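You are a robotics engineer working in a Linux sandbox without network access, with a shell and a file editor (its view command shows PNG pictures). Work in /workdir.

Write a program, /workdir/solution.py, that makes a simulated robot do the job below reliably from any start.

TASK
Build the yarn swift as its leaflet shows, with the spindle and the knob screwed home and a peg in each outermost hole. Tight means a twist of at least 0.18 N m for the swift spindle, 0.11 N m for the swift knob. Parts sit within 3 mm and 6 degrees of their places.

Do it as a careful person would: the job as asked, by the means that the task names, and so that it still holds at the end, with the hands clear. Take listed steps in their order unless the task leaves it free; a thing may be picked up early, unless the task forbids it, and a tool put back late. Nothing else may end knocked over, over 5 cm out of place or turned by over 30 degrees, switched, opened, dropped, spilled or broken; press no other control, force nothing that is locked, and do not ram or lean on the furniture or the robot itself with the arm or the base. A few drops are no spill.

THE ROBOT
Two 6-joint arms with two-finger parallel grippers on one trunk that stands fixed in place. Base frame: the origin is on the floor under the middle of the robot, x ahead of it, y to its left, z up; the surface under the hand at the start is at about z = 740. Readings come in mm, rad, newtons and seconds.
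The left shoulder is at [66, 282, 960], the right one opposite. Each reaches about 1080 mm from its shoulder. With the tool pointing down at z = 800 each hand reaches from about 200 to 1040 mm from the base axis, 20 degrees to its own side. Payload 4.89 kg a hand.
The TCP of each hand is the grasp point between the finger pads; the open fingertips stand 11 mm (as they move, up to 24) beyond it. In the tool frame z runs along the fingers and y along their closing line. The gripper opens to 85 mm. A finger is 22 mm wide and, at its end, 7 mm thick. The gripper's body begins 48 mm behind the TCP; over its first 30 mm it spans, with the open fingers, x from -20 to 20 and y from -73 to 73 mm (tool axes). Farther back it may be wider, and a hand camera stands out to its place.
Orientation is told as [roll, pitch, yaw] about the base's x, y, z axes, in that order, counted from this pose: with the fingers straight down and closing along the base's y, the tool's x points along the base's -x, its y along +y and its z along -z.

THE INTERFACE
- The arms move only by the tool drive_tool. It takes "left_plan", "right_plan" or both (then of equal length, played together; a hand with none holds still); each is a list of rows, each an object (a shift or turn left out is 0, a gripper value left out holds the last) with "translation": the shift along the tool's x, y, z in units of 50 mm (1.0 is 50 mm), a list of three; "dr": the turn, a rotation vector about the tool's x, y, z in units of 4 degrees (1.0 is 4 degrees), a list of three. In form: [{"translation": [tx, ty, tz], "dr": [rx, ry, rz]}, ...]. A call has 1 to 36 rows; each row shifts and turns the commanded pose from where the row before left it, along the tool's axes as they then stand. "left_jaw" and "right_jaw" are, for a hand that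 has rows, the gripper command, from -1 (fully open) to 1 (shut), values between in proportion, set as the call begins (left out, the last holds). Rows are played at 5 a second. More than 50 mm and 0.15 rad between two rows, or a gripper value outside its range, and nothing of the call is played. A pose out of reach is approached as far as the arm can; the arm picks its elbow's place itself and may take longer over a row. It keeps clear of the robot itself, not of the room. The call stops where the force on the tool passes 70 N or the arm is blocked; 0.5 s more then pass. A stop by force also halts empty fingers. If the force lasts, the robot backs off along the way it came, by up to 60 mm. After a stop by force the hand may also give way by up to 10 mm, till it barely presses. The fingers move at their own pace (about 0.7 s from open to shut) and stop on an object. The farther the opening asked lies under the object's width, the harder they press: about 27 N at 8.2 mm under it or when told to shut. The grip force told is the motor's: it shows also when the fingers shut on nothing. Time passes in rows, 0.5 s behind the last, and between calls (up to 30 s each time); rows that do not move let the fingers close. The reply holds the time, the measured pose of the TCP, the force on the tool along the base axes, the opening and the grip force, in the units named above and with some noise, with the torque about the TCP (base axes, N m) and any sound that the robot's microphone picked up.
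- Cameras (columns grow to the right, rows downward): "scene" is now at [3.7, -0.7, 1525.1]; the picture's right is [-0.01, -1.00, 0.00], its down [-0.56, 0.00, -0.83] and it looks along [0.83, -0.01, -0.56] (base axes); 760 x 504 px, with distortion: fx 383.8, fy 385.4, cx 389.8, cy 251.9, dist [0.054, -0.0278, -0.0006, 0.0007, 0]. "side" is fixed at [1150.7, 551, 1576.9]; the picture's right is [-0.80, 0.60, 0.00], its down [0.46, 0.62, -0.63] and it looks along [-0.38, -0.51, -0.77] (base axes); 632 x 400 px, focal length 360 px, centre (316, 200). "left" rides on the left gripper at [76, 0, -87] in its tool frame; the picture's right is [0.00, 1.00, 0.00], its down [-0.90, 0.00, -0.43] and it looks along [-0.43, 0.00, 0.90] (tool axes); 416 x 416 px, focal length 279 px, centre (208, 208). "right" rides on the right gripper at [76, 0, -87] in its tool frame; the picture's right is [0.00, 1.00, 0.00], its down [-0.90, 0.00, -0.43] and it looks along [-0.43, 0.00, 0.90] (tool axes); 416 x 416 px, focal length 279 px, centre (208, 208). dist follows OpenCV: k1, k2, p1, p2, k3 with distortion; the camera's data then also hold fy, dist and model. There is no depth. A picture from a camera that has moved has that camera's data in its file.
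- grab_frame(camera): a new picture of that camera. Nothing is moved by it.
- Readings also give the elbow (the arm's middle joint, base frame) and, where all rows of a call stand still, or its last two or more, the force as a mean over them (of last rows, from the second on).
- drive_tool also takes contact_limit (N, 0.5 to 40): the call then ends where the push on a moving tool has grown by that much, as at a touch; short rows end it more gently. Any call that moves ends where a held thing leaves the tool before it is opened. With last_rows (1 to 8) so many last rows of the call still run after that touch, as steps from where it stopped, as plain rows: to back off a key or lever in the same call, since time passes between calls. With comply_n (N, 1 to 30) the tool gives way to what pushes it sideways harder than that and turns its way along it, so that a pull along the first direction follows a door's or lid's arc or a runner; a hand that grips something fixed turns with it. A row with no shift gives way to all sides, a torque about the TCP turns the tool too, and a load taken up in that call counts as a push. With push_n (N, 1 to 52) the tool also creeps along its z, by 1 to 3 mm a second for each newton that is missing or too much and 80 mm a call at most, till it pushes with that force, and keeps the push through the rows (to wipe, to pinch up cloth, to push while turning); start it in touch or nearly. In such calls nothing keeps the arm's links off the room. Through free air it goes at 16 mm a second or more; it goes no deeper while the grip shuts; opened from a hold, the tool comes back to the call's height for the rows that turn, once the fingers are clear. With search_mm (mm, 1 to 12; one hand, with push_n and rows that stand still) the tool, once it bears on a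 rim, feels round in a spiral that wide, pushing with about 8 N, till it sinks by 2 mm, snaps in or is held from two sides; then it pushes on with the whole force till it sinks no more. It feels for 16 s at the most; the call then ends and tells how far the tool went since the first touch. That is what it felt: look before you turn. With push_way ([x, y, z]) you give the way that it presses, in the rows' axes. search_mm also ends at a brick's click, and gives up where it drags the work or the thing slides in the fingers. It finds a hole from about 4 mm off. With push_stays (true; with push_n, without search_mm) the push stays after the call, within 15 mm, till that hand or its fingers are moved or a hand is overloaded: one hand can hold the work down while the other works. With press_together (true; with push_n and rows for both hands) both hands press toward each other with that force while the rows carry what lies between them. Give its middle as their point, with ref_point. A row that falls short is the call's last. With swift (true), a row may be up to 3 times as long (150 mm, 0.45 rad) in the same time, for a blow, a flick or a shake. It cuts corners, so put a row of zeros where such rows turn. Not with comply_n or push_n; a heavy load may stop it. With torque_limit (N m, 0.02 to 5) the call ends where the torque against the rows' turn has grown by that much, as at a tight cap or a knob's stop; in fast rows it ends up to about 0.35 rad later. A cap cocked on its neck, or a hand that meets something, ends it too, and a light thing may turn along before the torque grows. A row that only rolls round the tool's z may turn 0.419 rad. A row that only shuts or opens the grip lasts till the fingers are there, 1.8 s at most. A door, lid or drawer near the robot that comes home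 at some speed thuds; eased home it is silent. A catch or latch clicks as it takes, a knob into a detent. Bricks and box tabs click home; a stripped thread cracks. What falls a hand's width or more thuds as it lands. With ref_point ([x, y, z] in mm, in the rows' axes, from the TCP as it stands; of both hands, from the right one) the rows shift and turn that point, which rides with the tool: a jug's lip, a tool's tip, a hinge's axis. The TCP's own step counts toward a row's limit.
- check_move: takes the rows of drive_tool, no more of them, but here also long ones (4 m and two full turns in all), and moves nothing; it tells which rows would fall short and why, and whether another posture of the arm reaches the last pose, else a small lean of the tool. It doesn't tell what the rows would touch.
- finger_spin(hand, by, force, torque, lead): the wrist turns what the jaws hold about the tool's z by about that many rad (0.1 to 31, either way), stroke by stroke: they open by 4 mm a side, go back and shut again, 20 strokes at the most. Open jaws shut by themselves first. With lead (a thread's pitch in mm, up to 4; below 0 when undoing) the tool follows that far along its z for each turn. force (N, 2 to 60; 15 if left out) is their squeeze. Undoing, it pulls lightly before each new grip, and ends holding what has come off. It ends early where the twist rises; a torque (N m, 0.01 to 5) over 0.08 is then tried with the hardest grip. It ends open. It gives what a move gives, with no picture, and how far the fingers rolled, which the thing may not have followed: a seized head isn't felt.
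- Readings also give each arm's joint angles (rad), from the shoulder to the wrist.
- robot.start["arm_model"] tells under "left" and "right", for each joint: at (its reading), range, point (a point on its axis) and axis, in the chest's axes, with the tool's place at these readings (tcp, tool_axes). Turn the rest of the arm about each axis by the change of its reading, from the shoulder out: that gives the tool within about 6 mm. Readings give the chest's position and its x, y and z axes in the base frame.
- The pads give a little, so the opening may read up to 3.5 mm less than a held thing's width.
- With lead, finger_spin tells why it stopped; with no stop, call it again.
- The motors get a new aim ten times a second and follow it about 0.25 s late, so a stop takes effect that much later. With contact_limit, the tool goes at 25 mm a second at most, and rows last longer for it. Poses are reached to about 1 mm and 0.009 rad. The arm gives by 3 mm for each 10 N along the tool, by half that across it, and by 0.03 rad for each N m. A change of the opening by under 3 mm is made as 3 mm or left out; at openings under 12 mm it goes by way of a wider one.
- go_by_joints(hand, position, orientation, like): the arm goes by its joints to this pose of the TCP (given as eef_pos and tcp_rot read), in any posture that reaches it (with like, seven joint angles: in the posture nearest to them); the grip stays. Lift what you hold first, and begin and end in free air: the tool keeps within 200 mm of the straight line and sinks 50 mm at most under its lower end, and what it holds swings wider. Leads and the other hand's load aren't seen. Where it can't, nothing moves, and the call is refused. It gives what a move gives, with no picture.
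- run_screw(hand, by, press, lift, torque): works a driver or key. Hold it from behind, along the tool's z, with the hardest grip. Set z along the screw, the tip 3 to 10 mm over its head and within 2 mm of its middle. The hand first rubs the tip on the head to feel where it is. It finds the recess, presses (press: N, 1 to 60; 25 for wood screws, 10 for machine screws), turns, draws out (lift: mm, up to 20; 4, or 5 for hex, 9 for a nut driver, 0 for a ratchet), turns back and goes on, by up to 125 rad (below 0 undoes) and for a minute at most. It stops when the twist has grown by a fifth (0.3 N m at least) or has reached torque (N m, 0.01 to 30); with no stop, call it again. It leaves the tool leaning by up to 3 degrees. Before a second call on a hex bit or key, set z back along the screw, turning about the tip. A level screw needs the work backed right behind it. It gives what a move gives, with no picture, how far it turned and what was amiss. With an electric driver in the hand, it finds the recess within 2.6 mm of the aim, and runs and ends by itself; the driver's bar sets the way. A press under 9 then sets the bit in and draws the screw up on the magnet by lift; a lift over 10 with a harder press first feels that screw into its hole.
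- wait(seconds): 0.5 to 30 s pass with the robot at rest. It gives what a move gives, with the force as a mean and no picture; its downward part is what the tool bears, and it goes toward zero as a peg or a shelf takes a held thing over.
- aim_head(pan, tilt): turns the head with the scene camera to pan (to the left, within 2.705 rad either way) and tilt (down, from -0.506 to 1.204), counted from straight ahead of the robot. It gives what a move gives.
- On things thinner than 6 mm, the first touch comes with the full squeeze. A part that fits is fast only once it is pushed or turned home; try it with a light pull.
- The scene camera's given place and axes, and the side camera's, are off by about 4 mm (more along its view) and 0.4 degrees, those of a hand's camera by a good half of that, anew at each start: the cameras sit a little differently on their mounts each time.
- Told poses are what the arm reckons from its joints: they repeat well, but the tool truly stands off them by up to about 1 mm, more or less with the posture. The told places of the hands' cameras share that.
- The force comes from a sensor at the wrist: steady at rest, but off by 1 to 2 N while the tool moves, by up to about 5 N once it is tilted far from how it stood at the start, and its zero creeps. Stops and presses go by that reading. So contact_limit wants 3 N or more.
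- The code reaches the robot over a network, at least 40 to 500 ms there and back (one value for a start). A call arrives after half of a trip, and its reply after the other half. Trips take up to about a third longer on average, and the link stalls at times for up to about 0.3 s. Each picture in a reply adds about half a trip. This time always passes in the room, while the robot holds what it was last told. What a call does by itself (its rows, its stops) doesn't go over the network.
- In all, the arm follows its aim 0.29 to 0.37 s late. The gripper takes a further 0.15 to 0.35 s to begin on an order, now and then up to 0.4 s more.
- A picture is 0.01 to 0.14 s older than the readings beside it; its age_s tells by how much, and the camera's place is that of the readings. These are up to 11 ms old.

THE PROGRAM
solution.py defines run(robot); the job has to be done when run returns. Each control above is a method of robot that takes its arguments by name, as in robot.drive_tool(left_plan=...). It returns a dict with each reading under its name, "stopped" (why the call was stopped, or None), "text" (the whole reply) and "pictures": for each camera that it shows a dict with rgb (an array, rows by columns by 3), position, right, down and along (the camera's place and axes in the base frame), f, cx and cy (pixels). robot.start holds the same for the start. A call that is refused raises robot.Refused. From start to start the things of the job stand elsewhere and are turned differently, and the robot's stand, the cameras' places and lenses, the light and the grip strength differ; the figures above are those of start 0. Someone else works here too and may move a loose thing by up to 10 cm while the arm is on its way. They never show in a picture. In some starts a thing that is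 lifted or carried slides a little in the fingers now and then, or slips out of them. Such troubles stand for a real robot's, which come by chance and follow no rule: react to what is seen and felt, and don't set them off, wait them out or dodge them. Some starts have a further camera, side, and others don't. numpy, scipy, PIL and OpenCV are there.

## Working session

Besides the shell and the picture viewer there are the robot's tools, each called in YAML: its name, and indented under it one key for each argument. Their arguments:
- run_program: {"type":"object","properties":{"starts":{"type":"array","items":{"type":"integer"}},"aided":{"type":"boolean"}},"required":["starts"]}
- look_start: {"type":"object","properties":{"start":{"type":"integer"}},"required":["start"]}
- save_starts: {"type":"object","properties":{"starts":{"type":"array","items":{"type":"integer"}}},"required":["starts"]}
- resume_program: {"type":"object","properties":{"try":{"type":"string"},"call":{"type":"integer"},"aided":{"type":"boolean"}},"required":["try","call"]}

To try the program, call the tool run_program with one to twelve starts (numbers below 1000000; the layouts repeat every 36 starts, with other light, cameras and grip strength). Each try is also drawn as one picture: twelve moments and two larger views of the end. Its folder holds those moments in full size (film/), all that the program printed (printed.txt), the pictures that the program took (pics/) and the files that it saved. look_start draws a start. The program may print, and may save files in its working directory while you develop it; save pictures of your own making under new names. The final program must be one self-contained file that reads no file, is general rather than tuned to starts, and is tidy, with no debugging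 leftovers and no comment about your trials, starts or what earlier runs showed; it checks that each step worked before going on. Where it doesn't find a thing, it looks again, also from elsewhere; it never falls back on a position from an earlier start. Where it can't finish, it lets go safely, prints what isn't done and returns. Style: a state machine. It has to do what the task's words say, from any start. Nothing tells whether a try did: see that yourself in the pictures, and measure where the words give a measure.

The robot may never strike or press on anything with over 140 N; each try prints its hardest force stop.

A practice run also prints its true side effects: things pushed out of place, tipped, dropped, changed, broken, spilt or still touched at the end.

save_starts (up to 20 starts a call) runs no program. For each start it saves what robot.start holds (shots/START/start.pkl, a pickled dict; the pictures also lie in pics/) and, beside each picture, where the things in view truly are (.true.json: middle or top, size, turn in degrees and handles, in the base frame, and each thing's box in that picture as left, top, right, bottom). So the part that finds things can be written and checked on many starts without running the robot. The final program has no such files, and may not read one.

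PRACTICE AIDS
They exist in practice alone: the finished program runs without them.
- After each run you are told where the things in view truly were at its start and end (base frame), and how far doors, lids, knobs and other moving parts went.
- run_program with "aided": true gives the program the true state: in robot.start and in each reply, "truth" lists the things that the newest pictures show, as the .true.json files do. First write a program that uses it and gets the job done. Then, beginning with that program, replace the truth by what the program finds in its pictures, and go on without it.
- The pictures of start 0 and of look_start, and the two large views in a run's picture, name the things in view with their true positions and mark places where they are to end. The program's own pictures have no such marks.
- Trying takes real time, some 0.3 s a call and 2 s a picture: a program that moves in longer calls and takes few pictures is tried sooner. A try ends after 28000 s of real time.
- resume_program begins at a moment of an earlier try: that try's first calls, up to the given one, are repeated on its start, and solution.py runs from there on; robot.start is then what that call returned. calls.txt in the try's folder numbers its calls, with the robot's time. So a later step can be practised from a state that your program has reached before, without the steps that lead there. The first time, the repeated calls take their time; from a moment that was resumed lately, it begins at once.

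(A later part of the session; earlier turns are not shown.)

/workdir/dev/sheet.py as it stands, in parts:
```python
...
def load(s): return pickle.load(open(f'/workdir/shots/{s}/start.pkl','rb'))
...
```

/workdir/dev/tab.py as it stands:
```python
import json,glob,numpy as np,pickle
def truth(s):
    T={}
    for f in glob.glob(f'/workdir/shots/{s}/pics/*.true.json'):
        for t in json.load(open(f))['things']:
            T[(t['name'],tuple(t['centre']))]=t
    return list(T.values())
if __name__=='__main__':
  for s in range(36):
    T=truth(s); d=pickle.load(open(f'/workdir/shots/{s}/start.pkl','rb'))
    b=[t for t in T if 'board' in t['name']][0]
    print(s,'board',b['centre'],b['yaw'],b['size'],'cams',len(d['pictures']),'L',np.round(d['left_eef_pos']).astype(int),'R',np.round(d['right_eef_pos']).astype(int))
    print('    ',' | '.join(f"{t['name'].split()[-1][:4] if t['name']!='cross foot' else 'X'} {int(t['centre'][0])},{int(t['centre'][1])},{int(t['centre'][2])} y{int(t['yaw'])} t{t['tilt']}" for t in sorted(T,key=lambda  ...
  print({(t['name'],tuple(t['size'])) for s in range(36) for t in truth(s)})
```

View /workdir/view/sheet1.png

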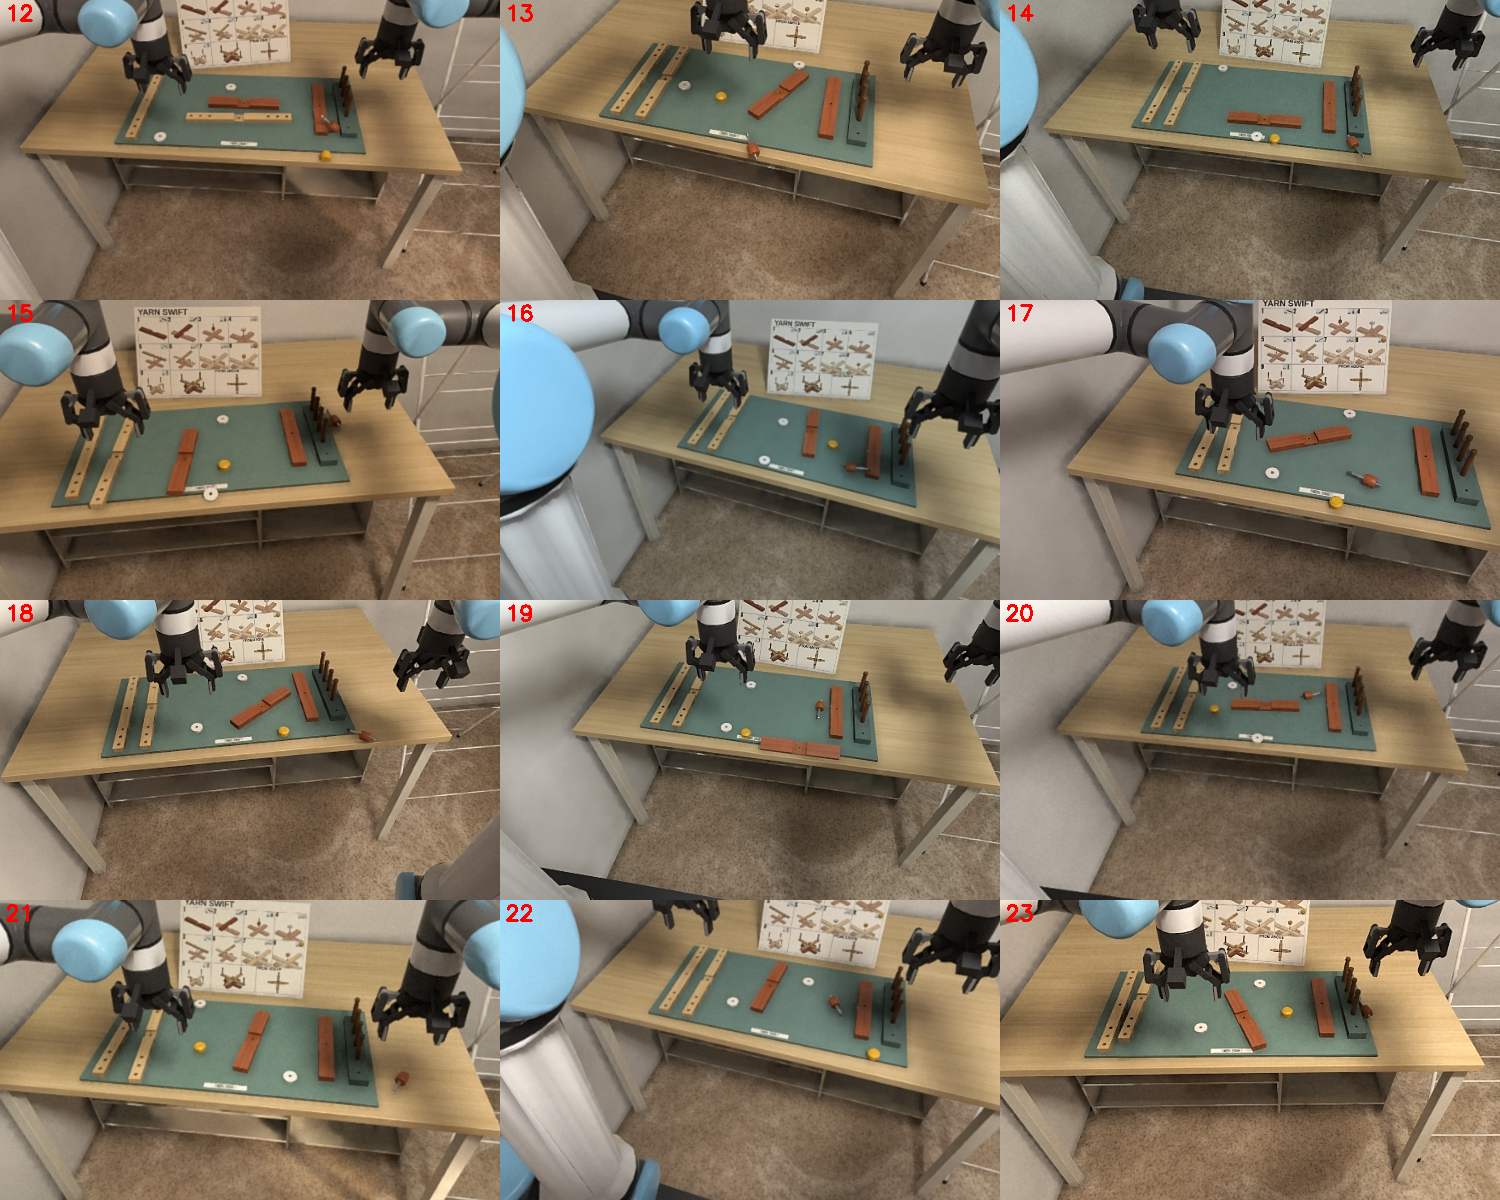

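```bash
cd /workdir; sed -i "s/b=\[t for t in T if 'board' in t\['name'\]\]\[0\]/b=([t for t in T if 'board' in t['name']]+[dict(centre=None,yaw=None,size=None)])[0]/; s/for s in range(36):$/for s in range(27,36):/" dev/tab.py; python3 dev/tab.py
```

```text
27 board None None None cams 4 L [ 514  222 1071] R [ 577 -239 1010]
     X 835,-135,758 y0 t180 | wash 785,521,744 y-1 t0 | wash 900,66,753 y-44 t0 | hold 835,-215,760 y-90 t0 | arm 835,375,757 y0 t0 | arm 835,450,757 y0 t180 | foot 820,170,758 y-5 t0 | knob 706,38,760 y7 t0 | spin 708,-269,755 y115 t90
28 board None None None cams 4 L [ 525  196 1098] R [ 606 -302 1034]
     X 845,-254,758 y-1 t180 | wash 825,133,753 y96 t0 | wash 943,150,753 y-136 t0 | hold 844,-333,760 y-91 t0 | arm 851,256,757 y-1 t0 | arm 852,331,757 y-1 t180 | foot 819,-39,758 y0 t0 | knob 778,44,760 y-147 t0 | spin 696,-97,764 y43 t90
29 board [791.0, 181.0, 744.0] -90.0 [760.0, 360.0, 9.0] cams 4 L [ 626  241 1095] R [ 528 -189 1034]
     X 790,-74,758 y0 t180 | wash 813,563,752 y74 t29 | wash 894,66,753 y-147 t0 | hold 790,-154,760 y-90 t0 | arm 717,260,757 y97 t0 | arm 792,511,757 y0 t180 | foot 813,190,758 y-84 t0 | knob 612,-72,760 y-63 t0 | spin 628,139,764 y-167 t90
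30 board [797.0, 27.0, 744.0] -89.0 [760.0, 360.0, 9.0] cams 4 L [ 710  242 1001] R [ 609 -240 1036]
     X 801,-228,758 y1 t180 | wash 679,112,753 y157 t0 | wash 850,222,753 y82 t0 | hold 803,-308,760 y-89 t0 | arm 793,282,757 y1 t0 | arm 792,357,757 y1 t180 | foot 824,56,758 y48 t0 | knob 714,-162,760 y-131 t0 | spin 936,-396,755 y82 t90
31 board [796.0, 170.0, 744.0] -89.0 [760.0, 360.0, 9.0] cams 4 L [ 532  269 1093] R [ 657 -292 1095]
     X 799,-85,758 y1 t180 | wash 777,367,753 y-101 t0 | wash 957,258,753 y132 t0 | hold 800,-165,760 y-89 t0 | arm 792,425,757 y1 t0 | arm 791,500,757 y1 t180 | foot 811,127,758 y-41 t0 | knob 655,131,760 y-39 t0 | spin 607,-9,755 y-49 t90
32 board [791.0, 77.0, 744.0] -90.0 [760.0, 360.0, 9.0] cams 4 L [ 618  178 1015] R [ 561 -263 1003]
     X 789,-178,758 y0 t180 | wash 604,2,751 y51 t23 | wash 910,166,753 y-173 t0 | hold 788,-258,760 y-90 t0 | arm 792,332,757 y0 t0 | arm 793,407,757 y0 t180 | foot 821,101,758 y76 t0 | knob 622,140,760 y-164 t0 | spin 691,-92,763 y-7 t90
33 board [785.0, 70.0, 744.0] -90.0 [760.0, 360.0, 9.0] cams 4 L [ 509  236 1029] R [ 594 -341 1080]
     X 785,-185,758 y0 t180 | wash 814,267,753 y18 t0 | wash 959,-58,753 y59 t0 | hold 785,-265,760 y-90 t0 | arm 785,325,757 y0 t0 | arm 785,400,757 y0 t180 | foot 777,174,758 y-5 t0 | knob 756,106,760 y-115 t0 | spin 634,1,764 y159 t90
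34 board [841.0, 84.0, 744.0] -90.0 [760.0, 360.0, 9.0] cams 4 L [ 596  124 1003] R [ 541 -313 1055]
     X 840,-171,758 y0 t180 | wash 710,157,753 y-4 t0 | wash 956,98,753 y-109 t0 | hold 840,-251,760 y-90 t0 | arm 842,339,757 y0 t0 | arm 842,414,757 y0 t180 | foot 840,-41,758 y21 t0 | knob 675,77,760 y33 t0 | spin 674,-98,764 y20 t90
35 board [832.0, 54.0, 744.0] -90.0 [760.0, 360.0, 9.0] cams 4 L [ 554  216 1020] R [ 608 -269 1000]
     X 831,-201,758 y0 t180 | wash 772,127,753 y-135 t0 | wash 909,103,753 y61 t0 | hold 831,-281,760 y-90 t0 | arm 865,241,757 y-160 t0 | arm 834,384,757 y0 t180 | foot 749,50,758 y-175 t0 | knob 782,-31,760 y39 t0 | spin 790,-132,764 y-25 t90
{('nylon washer', (36.0, 36.0, 8.0)), ('swift spindle', (30.0, 30.0, 89.0)), ('peg holder', (48.0, 250.0, 22.0)), ('yarn swift project board', (760.0, 360.0, 9.0)), ('swift knob', (32.0, 32.0, 22.0)), ('yarn peg', (14.0, 14.0, 99.0)), ('swift foot', (240.0, 40.0, 18.0)), ('swift arm', (340.0, 30.0, 16.0)), ('cross foot', (240.0, 40.0, 18.0))}
```

View /workdir/view/sheet2.png

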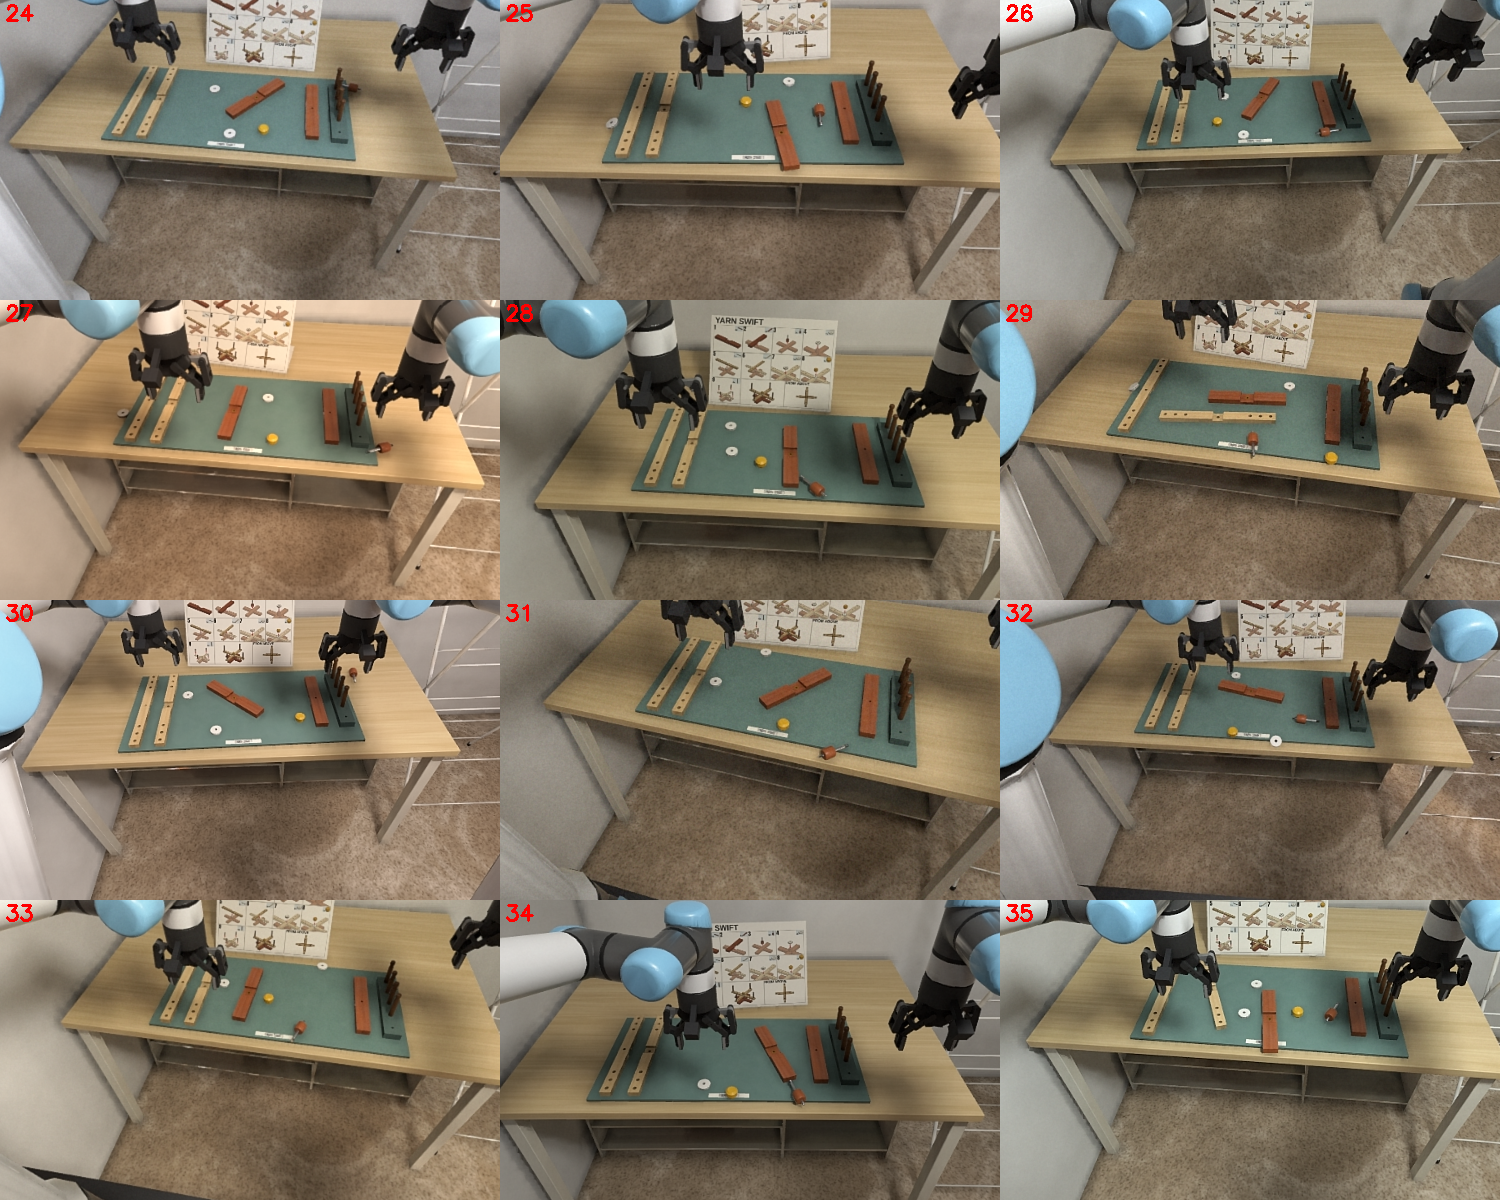

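```bash
cd /workdir; cat > dev/base.py <<'E'
import numpy as np, cv2, pickle
from scipy.spatial.transform import Rotation as Rot
np.set_printoptions(precision=2, suppress=True, linewidth=160)
R0=np.diag([-1.,1,-1])
def Rz(a): return Rot.from_euler('z',a).as_matrix()
def Ry(a): return Rot.from_euler('y',a).as_matrix()
def Rx(a): return Rot.from_euler('x',a).as_matrix()
def rpy2R(r): return Rot.from_euler('xyz',r).as_matrix()@R0
def R2rpy(R): return Rot.from_matrix(R@R0.T).as_euler('xyz')
D=np.radians
class Bot:
    def __init__(s,robot):
        s.r=robot; s.last=robot.start; s.n=0; s.truth=robot.start.get('truth')
    def up(s,rep):
        if 'left_eef_pos' in rep: s.last=rep
        if rep.get('truth'): s.truth=rep['truth']
        return rep
    def pose(s,h): return np.array(s.last[h+'_eef_pos'],float), rpy2R(s.last[h+'_tcp_rot'])
    def rows(s,h,p,R,step=45,turn=0.14,start=None):
        p0,Ra=start or s.pose(h)
        if R is None: R=Ra
        rv=Rot.from_matrix(Ra.T@R).as_rotvec(); d=np.array(p,float)-p0
        n=max(1,int(np.ceil(max(np.linalg.norm(d)/step,np.linalg.norm(rv)/turn))))
        out=[]
        for i in range(n):
            Ri=Ra@Rot.from_rotvec(rv*i/n).as_matrix()
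            out.append({'translation':list(map(float,Ri.T@d/n/50)),'dr':list(map(float,rv/n/D(4)))})
        return out
    def move(s,h,p,R=None,step=45,turn=0.14,jaw=None,**kw):
        rows=s.rows(h,p,R,step,turn)
        if jaw is not None: kw[h+'_jaw']=float(1-2*jaw/85)
        for i in range(0,len(rows),36):
            rep=s.up(s.r.drive_tool(**{h+'_plan':rows[i:i+36]},**kw))
            if rep['stopped']: break
        pp,RR=s.pose(h)
        print('move',h,np.array(p,float),'err',pp-p,'rot',np.degrees(Rot.from_matrix(RR@(R if R is not None else RR).T).as_rotvec()),'F',s.last[h+'_wrist_force'],'gap',s.last[h+'_finger_gap'],'t',s.last['time'],'stop',rep['stopped'])
        return rep
    def jaw(s,h,g,n=1):
        rep=s.up(s.r.drive_tool(**{h+'_plan':[{}]*n,h+'_jaw':float(1-2*g/85)}))
        print('jaw',h,g,'gap',rep[h+'_finger_gap'],'gf',rep[h+'_gripper_force'],'F',rep[h+'_wrist_force'],'t',rep['time'])
        return rep
    def pic(s,cam,name=None):
        rep=s.up(s.r.grab_frame(camera=cam)); p=rep['pictures'][cam]
        if name: pickle.dump({'pic':p,'truth':rep.get('truth'),'state':{k:v for k,v in s.last.items() if k not in('pictures','truth')}},open(name+'.pkl','wb'))
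        return p
    def look(s,h,target,dist,R):
        c=np.array(target,float)-R@np.array([-0.43,0,0.903])*dist
        return s.move(h,c-R@np.array([76,0,-87.]),R)
E
cat > dev/e1.py <<'E'
def run(robot):
    b=Bot(robot)
    r=b.move('left',[640,312,1051],R0); print(r['text']); print(r.keys(), list(r.get('pictures',{})))
    R=Ry(D(-35))@R0
    b.look('left',[1100,80,840],330,R); b.pic('left','leaf')
    for i,(y,z) in enumerate([(150,880),(10,880),(10,800),(150,800)]):
        b.look('left',[1085+(z-840)*0.45,y,z],200,R); b.pic('left',f'leaf{i}')
    b.move('left',[700,250,950],R0)
    R=Ry(D(10))@R0
    b.look('left',[745,126,760],170,R); b.pic('left','foot')
    b.look('left',[780,365,760],170,R); b.pic('left','arms')
    b.look('left',[660,365,760],170,R); b.pic('left','arms2')
    b.move('left',[640,400,1000],R0)
    b.look('right',[657,-247,764],200,R); b.pic('right','spindle')
    b.look('right',[720,-90,764],160,R); b.pic('right','knob')
    b.look('right',[796,-182,764],240,R); b.pic('right','cross')
    r=robot.grab_frame(camera='scene'); print(r['text'], r.keys())
    print(robot.check_move(right_plan=[{'translation':[0,0,-1]}]))
E
cat dev/base.py dev/e1.py > solution.py
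```

```text
(no output)
```

run_program:
  starts: [0]
  aided: true

```text
start 0: the program ran to its end; ended at 29 s after 27 calls; force stops 0; side effects: none; picture: runs/003_start0/film.png
truly, at the start (base frame, mm): swift foot middle [745.0, 126.0, 758.0], turned -84.0 degrees; cross foot middle [796.0, -182.0, 758.0], turned 2.0 degrees; nylon washer middle [683.0, -79.0, 753.0], turned -90.0 degrees; nylon washer middle [931.0, 219.0, 753.0], turned 18.0 degrees; swift arm middle [780.0, 327.0, 757.0], turned 2.0 degrees; swift arm middle [778.0, 402.0, 757.0], turned 2.0 degrees; yarn peg middle [749.0, -264.0, 806.0], turned -88.0 degrees; yarn peg middle [799.0, -262.0, 806.0], turned -88.0 degrees; yarn peg middle [849.0, -261.0, 806.0], turned -88.0 degrees; yarn peg middle [899.0, -259.0, 806.0], turned -88.0 degrees; swift spindle middle [657.0, -247.0, 764.0], turned -91.0 degrees; swift knob middle [739.0, -101.0, 760.0], turned -76.0 degrees; peg holder middle [799.0, -262.0, 760.0], turned -88.0 degrees; yarn swift project board middle [788.0, 72.0, 744.0], turned -88.0 degrees
truly, at the end (base frame, mm): swift foot middle [745.0, 126.0, 758.0], turned -84.0 degrees; cross foot middle [796.0, -182.0, 758.0], turned 2.0 degrees; nylon washer middle [683.0, -79.0, 753.0], turned -90.0 degrees; nylon washer middle [931.0, 219.0, 753.0], turned 18.0 degrees; swift arm middle [780.0, 327.0, 757.0], turned 2.0 degrees; swift arm middle [778.0, 402.0, 757.0], turned 2.0 degrees; yarn peg middle [749.0, -264.0, 806.0], turned -88.0 degrees; yarn peg middle [799.0, -262.0, 806.0], turned -88.0 degrees; yarn peg middle [849.0, -261.0, 806.0], turned -88.0 degrees; yarn peg middle [899.0, -259.0, 806.0], turned -88.0 degrees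; swift spindle middle [657.0, -247.0, 764.0], turned -91.0 degrees; swift knob middle [739.0, -101.0, 760.0], turned -76.0 degrees; peg holder middle [799.0, -262.0, 760.0], turned -88.0 degrees; yarn swift project board middle [788.0, 72.0, 744.0], turned -88.0 degrees; yarn swift leaflet middle [1128.0, 36.0, 873.0], turned -83.0 degrees
 0.23 -0.2  -0.04] F [0.3, -0.2, 0.0] gap 85.1 t 26.4 stop None
move right [ 791.74 -182.    896.47] err [ 0.46  2.2  -0.17] rot [-0.17  0.31  0.03] F [-0.5, 0.3, 0.2] gap 85.1 t 28.8 stop None
taken dict_keys(['stopped', 'text', 'taken', 'truth', 'pictures'])
{'stopped': None, 'text': 'every row is in reach', 'every row is in reach': '', 'truth': [{'name': 'swift foot', 'centre': [745.0, 126.0, 758.0], 'size': [240.0, 40.0, 18.0], 'yaw': -84.0, 'tilt': 0, 'foot_top_z': [749.0, 767.0]}, {'name': 'cross foot', 'centre': [796.0, -182.0, 758.0], 'size': [240.0, 40.0, 18.0], 'yaw': 2.0, 'tilt': 180, 'foot_top_z': [749.0, 767.0]}, {'name': 'nylon washer', 'centre': [683.0, -79.0, 753.0], 'size': [36.0, 36.0, 8.0], 'yaw': -90.0, 'tilt': 0, 'foot_top_z': [749.0, 757.0]}, {'name': 'nylon washer', 'centre': [931.0, 219.0, 753.0], 'size': [36.0, 36.0, 8.0], 'yaw': 18.0, 'tilt': 0, 'foot_top_z': [749.0, 757.0]}, {'name': 'swift arm', 'centre': [780.0, 327.0, 757.0], 'size': [340.0, 30.0, 16.0], 'yaw': 2.0, 'tilt': 0, 'foot_top_z': [749.0, 765.0]}, {'name': 'swift arm', 'centre': [778.0, 402.0, 757.0], 'size': [340.0, 30.0, 16.0], 'yaw': 2.0, 'tilt': 180, 'foot_top_z': [749.0, 765.0]}, {'name': 'yarn peg', 'centre': [749.0, -264.0, 806.0], 'size': [14.0, 14.0, 99.0], 'yaw': -88.0, 'tilt': 0, 'foot_top_z': [757.0, 856.0]}, {'name': 'yarn peg', 'centre': [799.0, -262.0, 806.0], 'size': [14.0, 14.0, 99.0], 'yaw': -88.0, 'tilt': 0, 'foot_top_z': [757.0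, 856.0]}, {'name': 'yarn peg', 'centre': [849.0, -261.0, 806.0], 'size': [14.0, 14.0, 99.0], 'yaw': -88.0, 'tilt': 0, 'foot_top_z': [757.0, 856.0]}, {'name': 'yarn peg', 'centre': [899.0, -259.0, 806.0], 'size': [14.0, 14.0, 99.0], 'yaw': -88.0, 'tilt': 0, 'foot_top_z': [757.0, 856.0]}, {'name': 'swift spindle', 'centre': [657.0, -247.0, 764.0], 'size': [30.0, 30.0, 89.0], 'yaw': -91.0, 'tilt': 90, 'foot_top_z': [749.0, 779.0]}, {'name': 'swift knob', 'centre': [739.0, -101.0, 760.0], 'size': [32.0, 32.0, 22.0], 'yaw': -76.0, 'tilt': 0, 'foot_top_z': [749.0, 771.0]}, {'name': 'peg holder', 'centre': [799.0, -262.0, 760.0], 'size': [48.0, 250.0, 22.0], 'yaw': -88.0, 'tilt': 0, 'foot_top_z': [749.0, 771.0]}, {'name': 'yarn swift project board', 'centre': [788.0, 72.0, 744.0], 'size': [760.0, 360.0, 9.0], 'yaw': -88.0, 'tilt': 0, 'foot_top_z': [740.0, 749.0]}, {'name': 'yarn swift leaflet', 'centre': [1128.0, 36.0, 873.0], 'size': [420.0, 193.0, 265.0], 'yaw': -83.0, 'tilt': 0, 'foot_top_z': [740.0, 1005.0]}], 'pictures': {}}
```

```bash
cd /workdir; ls runs runs/003_start0 runs/003_start0/pics; cut -c1-600 runs/003_start0/printed.txt | head -50; cat runs/003_start0/calls.txt | head -20 | cut -c1-200
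cat > dev/show.py <<'E'
import sys,pickle,cv2,numpy as np
# show.py out scale cols file...
out,sc,cols=sys.argv[1],float(sys.argv[2]),int(sys.argv[3]); ims=[]
for f in sys.argv[4:]:
    im=pickle.load(open(f,'rb'))['pic']['rgb'][:,:,::-1] if f.endswith('pkl') else cv2.imread(f)
    im=cv2.resize(im,None,fx=sc,fy=sc,interpolation=cv2.INTER_CUBIC if sc>=1 else cv2.INTER_AREA)
    cv2.putText(im,f.split('/')[-1][:-4],(3,14),0,0.5,(0,0,255),1); ims.append(im)
H=max(i.shape[0] for i in ims);W=max(i.shape[1] for i in ims)
ims=[np.pad(i,((0,H-i.shape[0]),(0,W-i.shape[1]),(0,0))) for i in ims]
while len(ims)%cols: ims.append(np.zeros_like(ims[0]))
cv2.imwrite('/workdir/view/'+out+'.png',np.vstack([np.hstack(ims[i:i+cols]) for i in range(0,len(ims),cols)]))
E
```

```text
runs:
003_start0

runs/003_start0:
arms.pkl
arms2.pkl
calls.txt
cross.pkl
film
film.png
foot.pkl
knob.pkl
leaf.pkl
leaf0.pkl
leaf1.pkl
leaf2.pkl
leaf3.pkl
pics
printed.txt
solution.py
spindle.pkl

runs/003_start0/pics:
000_left.json
000_left.png
000_right.json
000_right.png
000_scene.json
000_scene.png
000_side.json
000_side.png
003_left.json
003_left.png
006_left.json
006_left.png
008_left.json
008_left.png
010_left.json
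010_left.png
013_left.json
013_left.png
016_left.json
016_left.png
019_left.json
019_left.png
021_left.json
021_left.png
025_right.json
025_right.png
027_right.json
027_right.png
030_right.json
030_right.png
031_scene.json
031_scene.png
move left [ 640.  312. 1051.] err [-0.1  0.5 -0.4] rot [ 0.    0.   -0.11] F [-0.1, -0.5, 0.1] gap 85.1 t 1.6 stop None
time: 1.6
left_eef_pos: [639.9, 312.5, 1050.6]
left_tcp_rot: [0.0, 0.0, -0.002]
left_wrist_force: [-0.1, -0.5, 0.1]
left_wrist_torque: [0.06, -0.03, 0.02]
left_finger_gap: 85.1
left_gripper_force: 0.0
left_joint angles: [-0.045, 0.216, 0.0, 1.567, 1.784, 1.571, -0.047]
left_elbow: [151.0, 417.0, 1375.0]
right_eef_pos: [667.6, -375.7, 1049.1]
right_tcp_rot: [-0.002, -0.002, 0.0]
right_wrist_force: [-0.2, 0.1, -0.2]
right_wrist_torque: [0.0, -0.03, 0.0]
right_finger_gap: 85.1
right_gripper_force: 0.0
right_joint angles: [-0.148, 0.262, 0.0, 1.513, 1.777, 1.573, -0.148]
right_elbow: [169.9, -429.0, 1371.1]
left joints allow a turn about the tool's z of: [2.967, -2.967]
chest position: [0.1, 0.0, 960.0]
chest axes: [[1.0, 0.0, 0.0], [0.0, 1.0, 0.0], [0.0, 0.0, 1.0]]
head pan, tilt: [-0.009, 0.59]
dict_keys(['stopped', 'text', 'time', 'left_eef_pos', 'left_tcp_rot', 'left_wrist_force', 'left_wrist_torque', 'left_finger_gap', 'left_gripper_force', 'left_joint angles', 'left_elbow', 'right_eef_pos', 'right_tcp_rot', 'right_wrist_force', 'right_wrist_torque', 'right_finger_gap', 'right_gripper_force', 'right_joint angles', 'right_elbow', "left joints allow a turn about the tool's z of", 'chest position', 'chest axes', 'head pan, tilt', 'truth', 'pictures']) []
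move left [925.    80.   975.03] err [0.3  0.2  0.47] rot [0.19 0.51 0.36] F [-0.7, 0.9, -0.4] gap 85.1 t 4.2 stop None
move left [1041.12  150.    950.94] err [ 1.28 -0.6  -0.04] rot [-0.23 -0.41 -0.28] F [-1.0, 1.0, -0.6] gap 85.1 t 6.3 stop None
move left [1041.12   10.    950.94] err [-0.52 90.6   0.36] rot [-0.23 -0.52 -0.28] F [-1.0, 0.6, -0.4] gap 85.1 t 7.7 stop None
move left [1005.12   10.    870.94] err [ 0.08 -0.9  -0.64] rot [ 0.19 -0.18  0.13] F [-0.9, 0.6, -0.9] gap 85.1 t 9.6 stop None
move left [1005.12  150.    870.94] err [-0.42  0.4   0.56] rot [-0.33 -0.01  0.17] F [-0.9, 0.7, -0.6] gap 85.1 t 11.4 stop None
move left [700. 250. 950.] err [0.7 1.5 0.7] rot [ 0.    0.   -0.11] F [0.1, -0.4, -0.2] gap 85.1 t 14.0 stop None
move left [759.41 126.   825.  ] err [-0.31 -0.9  -0.4 ] rot [ 0.11  0.37 -0.08] F [0.0, -0.3, 0.1] gap 85.1 t 15.8 stop None
move left [794.41 365.   825.  ] err [ 0.29  1.3  -0.2 ] rot [ 0.11 -0.2  -0.13] F [-0.2, -0.4, -0.2] gap 85.1 t 18.1 stop None
move left [674.41 365.   825.  ] err [-0.61 -1.    0.3 ] rot [ 0.11 -0.32 -0.08] F [-0.3, -0.2, 0.6] gap 85.1 t 19.7 stop None
move left [ 640.  400. 1000.] err [1.3 0.5 0.9] rot [-0.12  0.4   0.17] F [-0.3, -0.5, -0.5] gap 85.1 t 21.7 stop None
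move right [ 663.41 -247.    857.91] err [-0.11  0.5  -0.51] rot [-0.11  0.2   0.02] F [0.4, -1.1, 0.5] gap 85.1 t 23.6 stop None
move right [737.07 -90.   819.36] err [-0.37 -1.8   1.54] rot [ 0.23 -0.2  -0.04] F [0.3, -0.2, 0.0] gap 85.1 t 26.4 stop None
move right [ 791.74 -182.    896.47] err [ 0.46  2.2  -0.17] rot [-0.17  0.31  0.03] F [-0.5, 0.3, 0.2] gap 85.1 t 28.8 stop None
taken dict_keys(['stopped', 'text', 'taken', 'truth', 'pictures'])
{'stopped': None, 'text': 'every row is in reach', 'every row is in reach': '', 'truth': [{'name': 'swift foot', 'centre': [745.0, 126.0, 758.0], 'size': [240.0, 40.0, 18.0], 'yaw': -84.0, 'tilt': 0, 'foot_top_z': [749.0, 767.0]}, {'name': 'cross foot', 'centre': [796.0, -182.0, 758.0], 'size': [240.0, 40.0, 18.0], 'yaw': 2.0, 'tilt': 180, 'foot_top_z': [749.0, 767.0]}, {'name': 'nylon washer', 'centre': [683.0, -79.0, 753.0], 'size': [36.0, 36.0, 8.0], 'yaw': -90.0, 'tilt': 0, 'foot_top_z': [749.0, 757.0]}, {'name': 'nylon washer', 'centre': [931.0, 219.0, 753.0], 'size': [36.0, 36.0, 8.0], '
1 1.6 s drive_tool
2 4.2 s drive_tool
3 4.3 s grab_frame
4 6.3 s drive_tool
5 6.4 s grab_frame
6 7.7 s drive_tool
7 7.8 s grab_frame
8 9.6 s drive_tool
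9 9.7 s grab_frame
10 11.4 s drive_tool
11 11.5 s grab_frame
12 14.0 s drive_tool
13 15.8 s drive_tool
14 15.9 s grab_frame
15 18.1 s drive_tool
16 18.2 s grab_frame
17 19.7 s drive_tool
18 19.8 s grab_frame
19 21.7 s drive_tool
20 23.6 s drive_tool
```

```bash
cd /workdir; r=runs/003_start0; python3 dev/show.py a 1.8 2 $r/leaf.pkl $r/leaf0.pkl $r/leaf1.pkl $r/leaf2.pkl;  python3 dev/show.py b 1.4 3 $r/foot.pkl $r/arms.pkl $r/arms2.pkl $r/spindle.pkl $r/knob.pkl $r/cross.pkl
```

```text
(no output)
```

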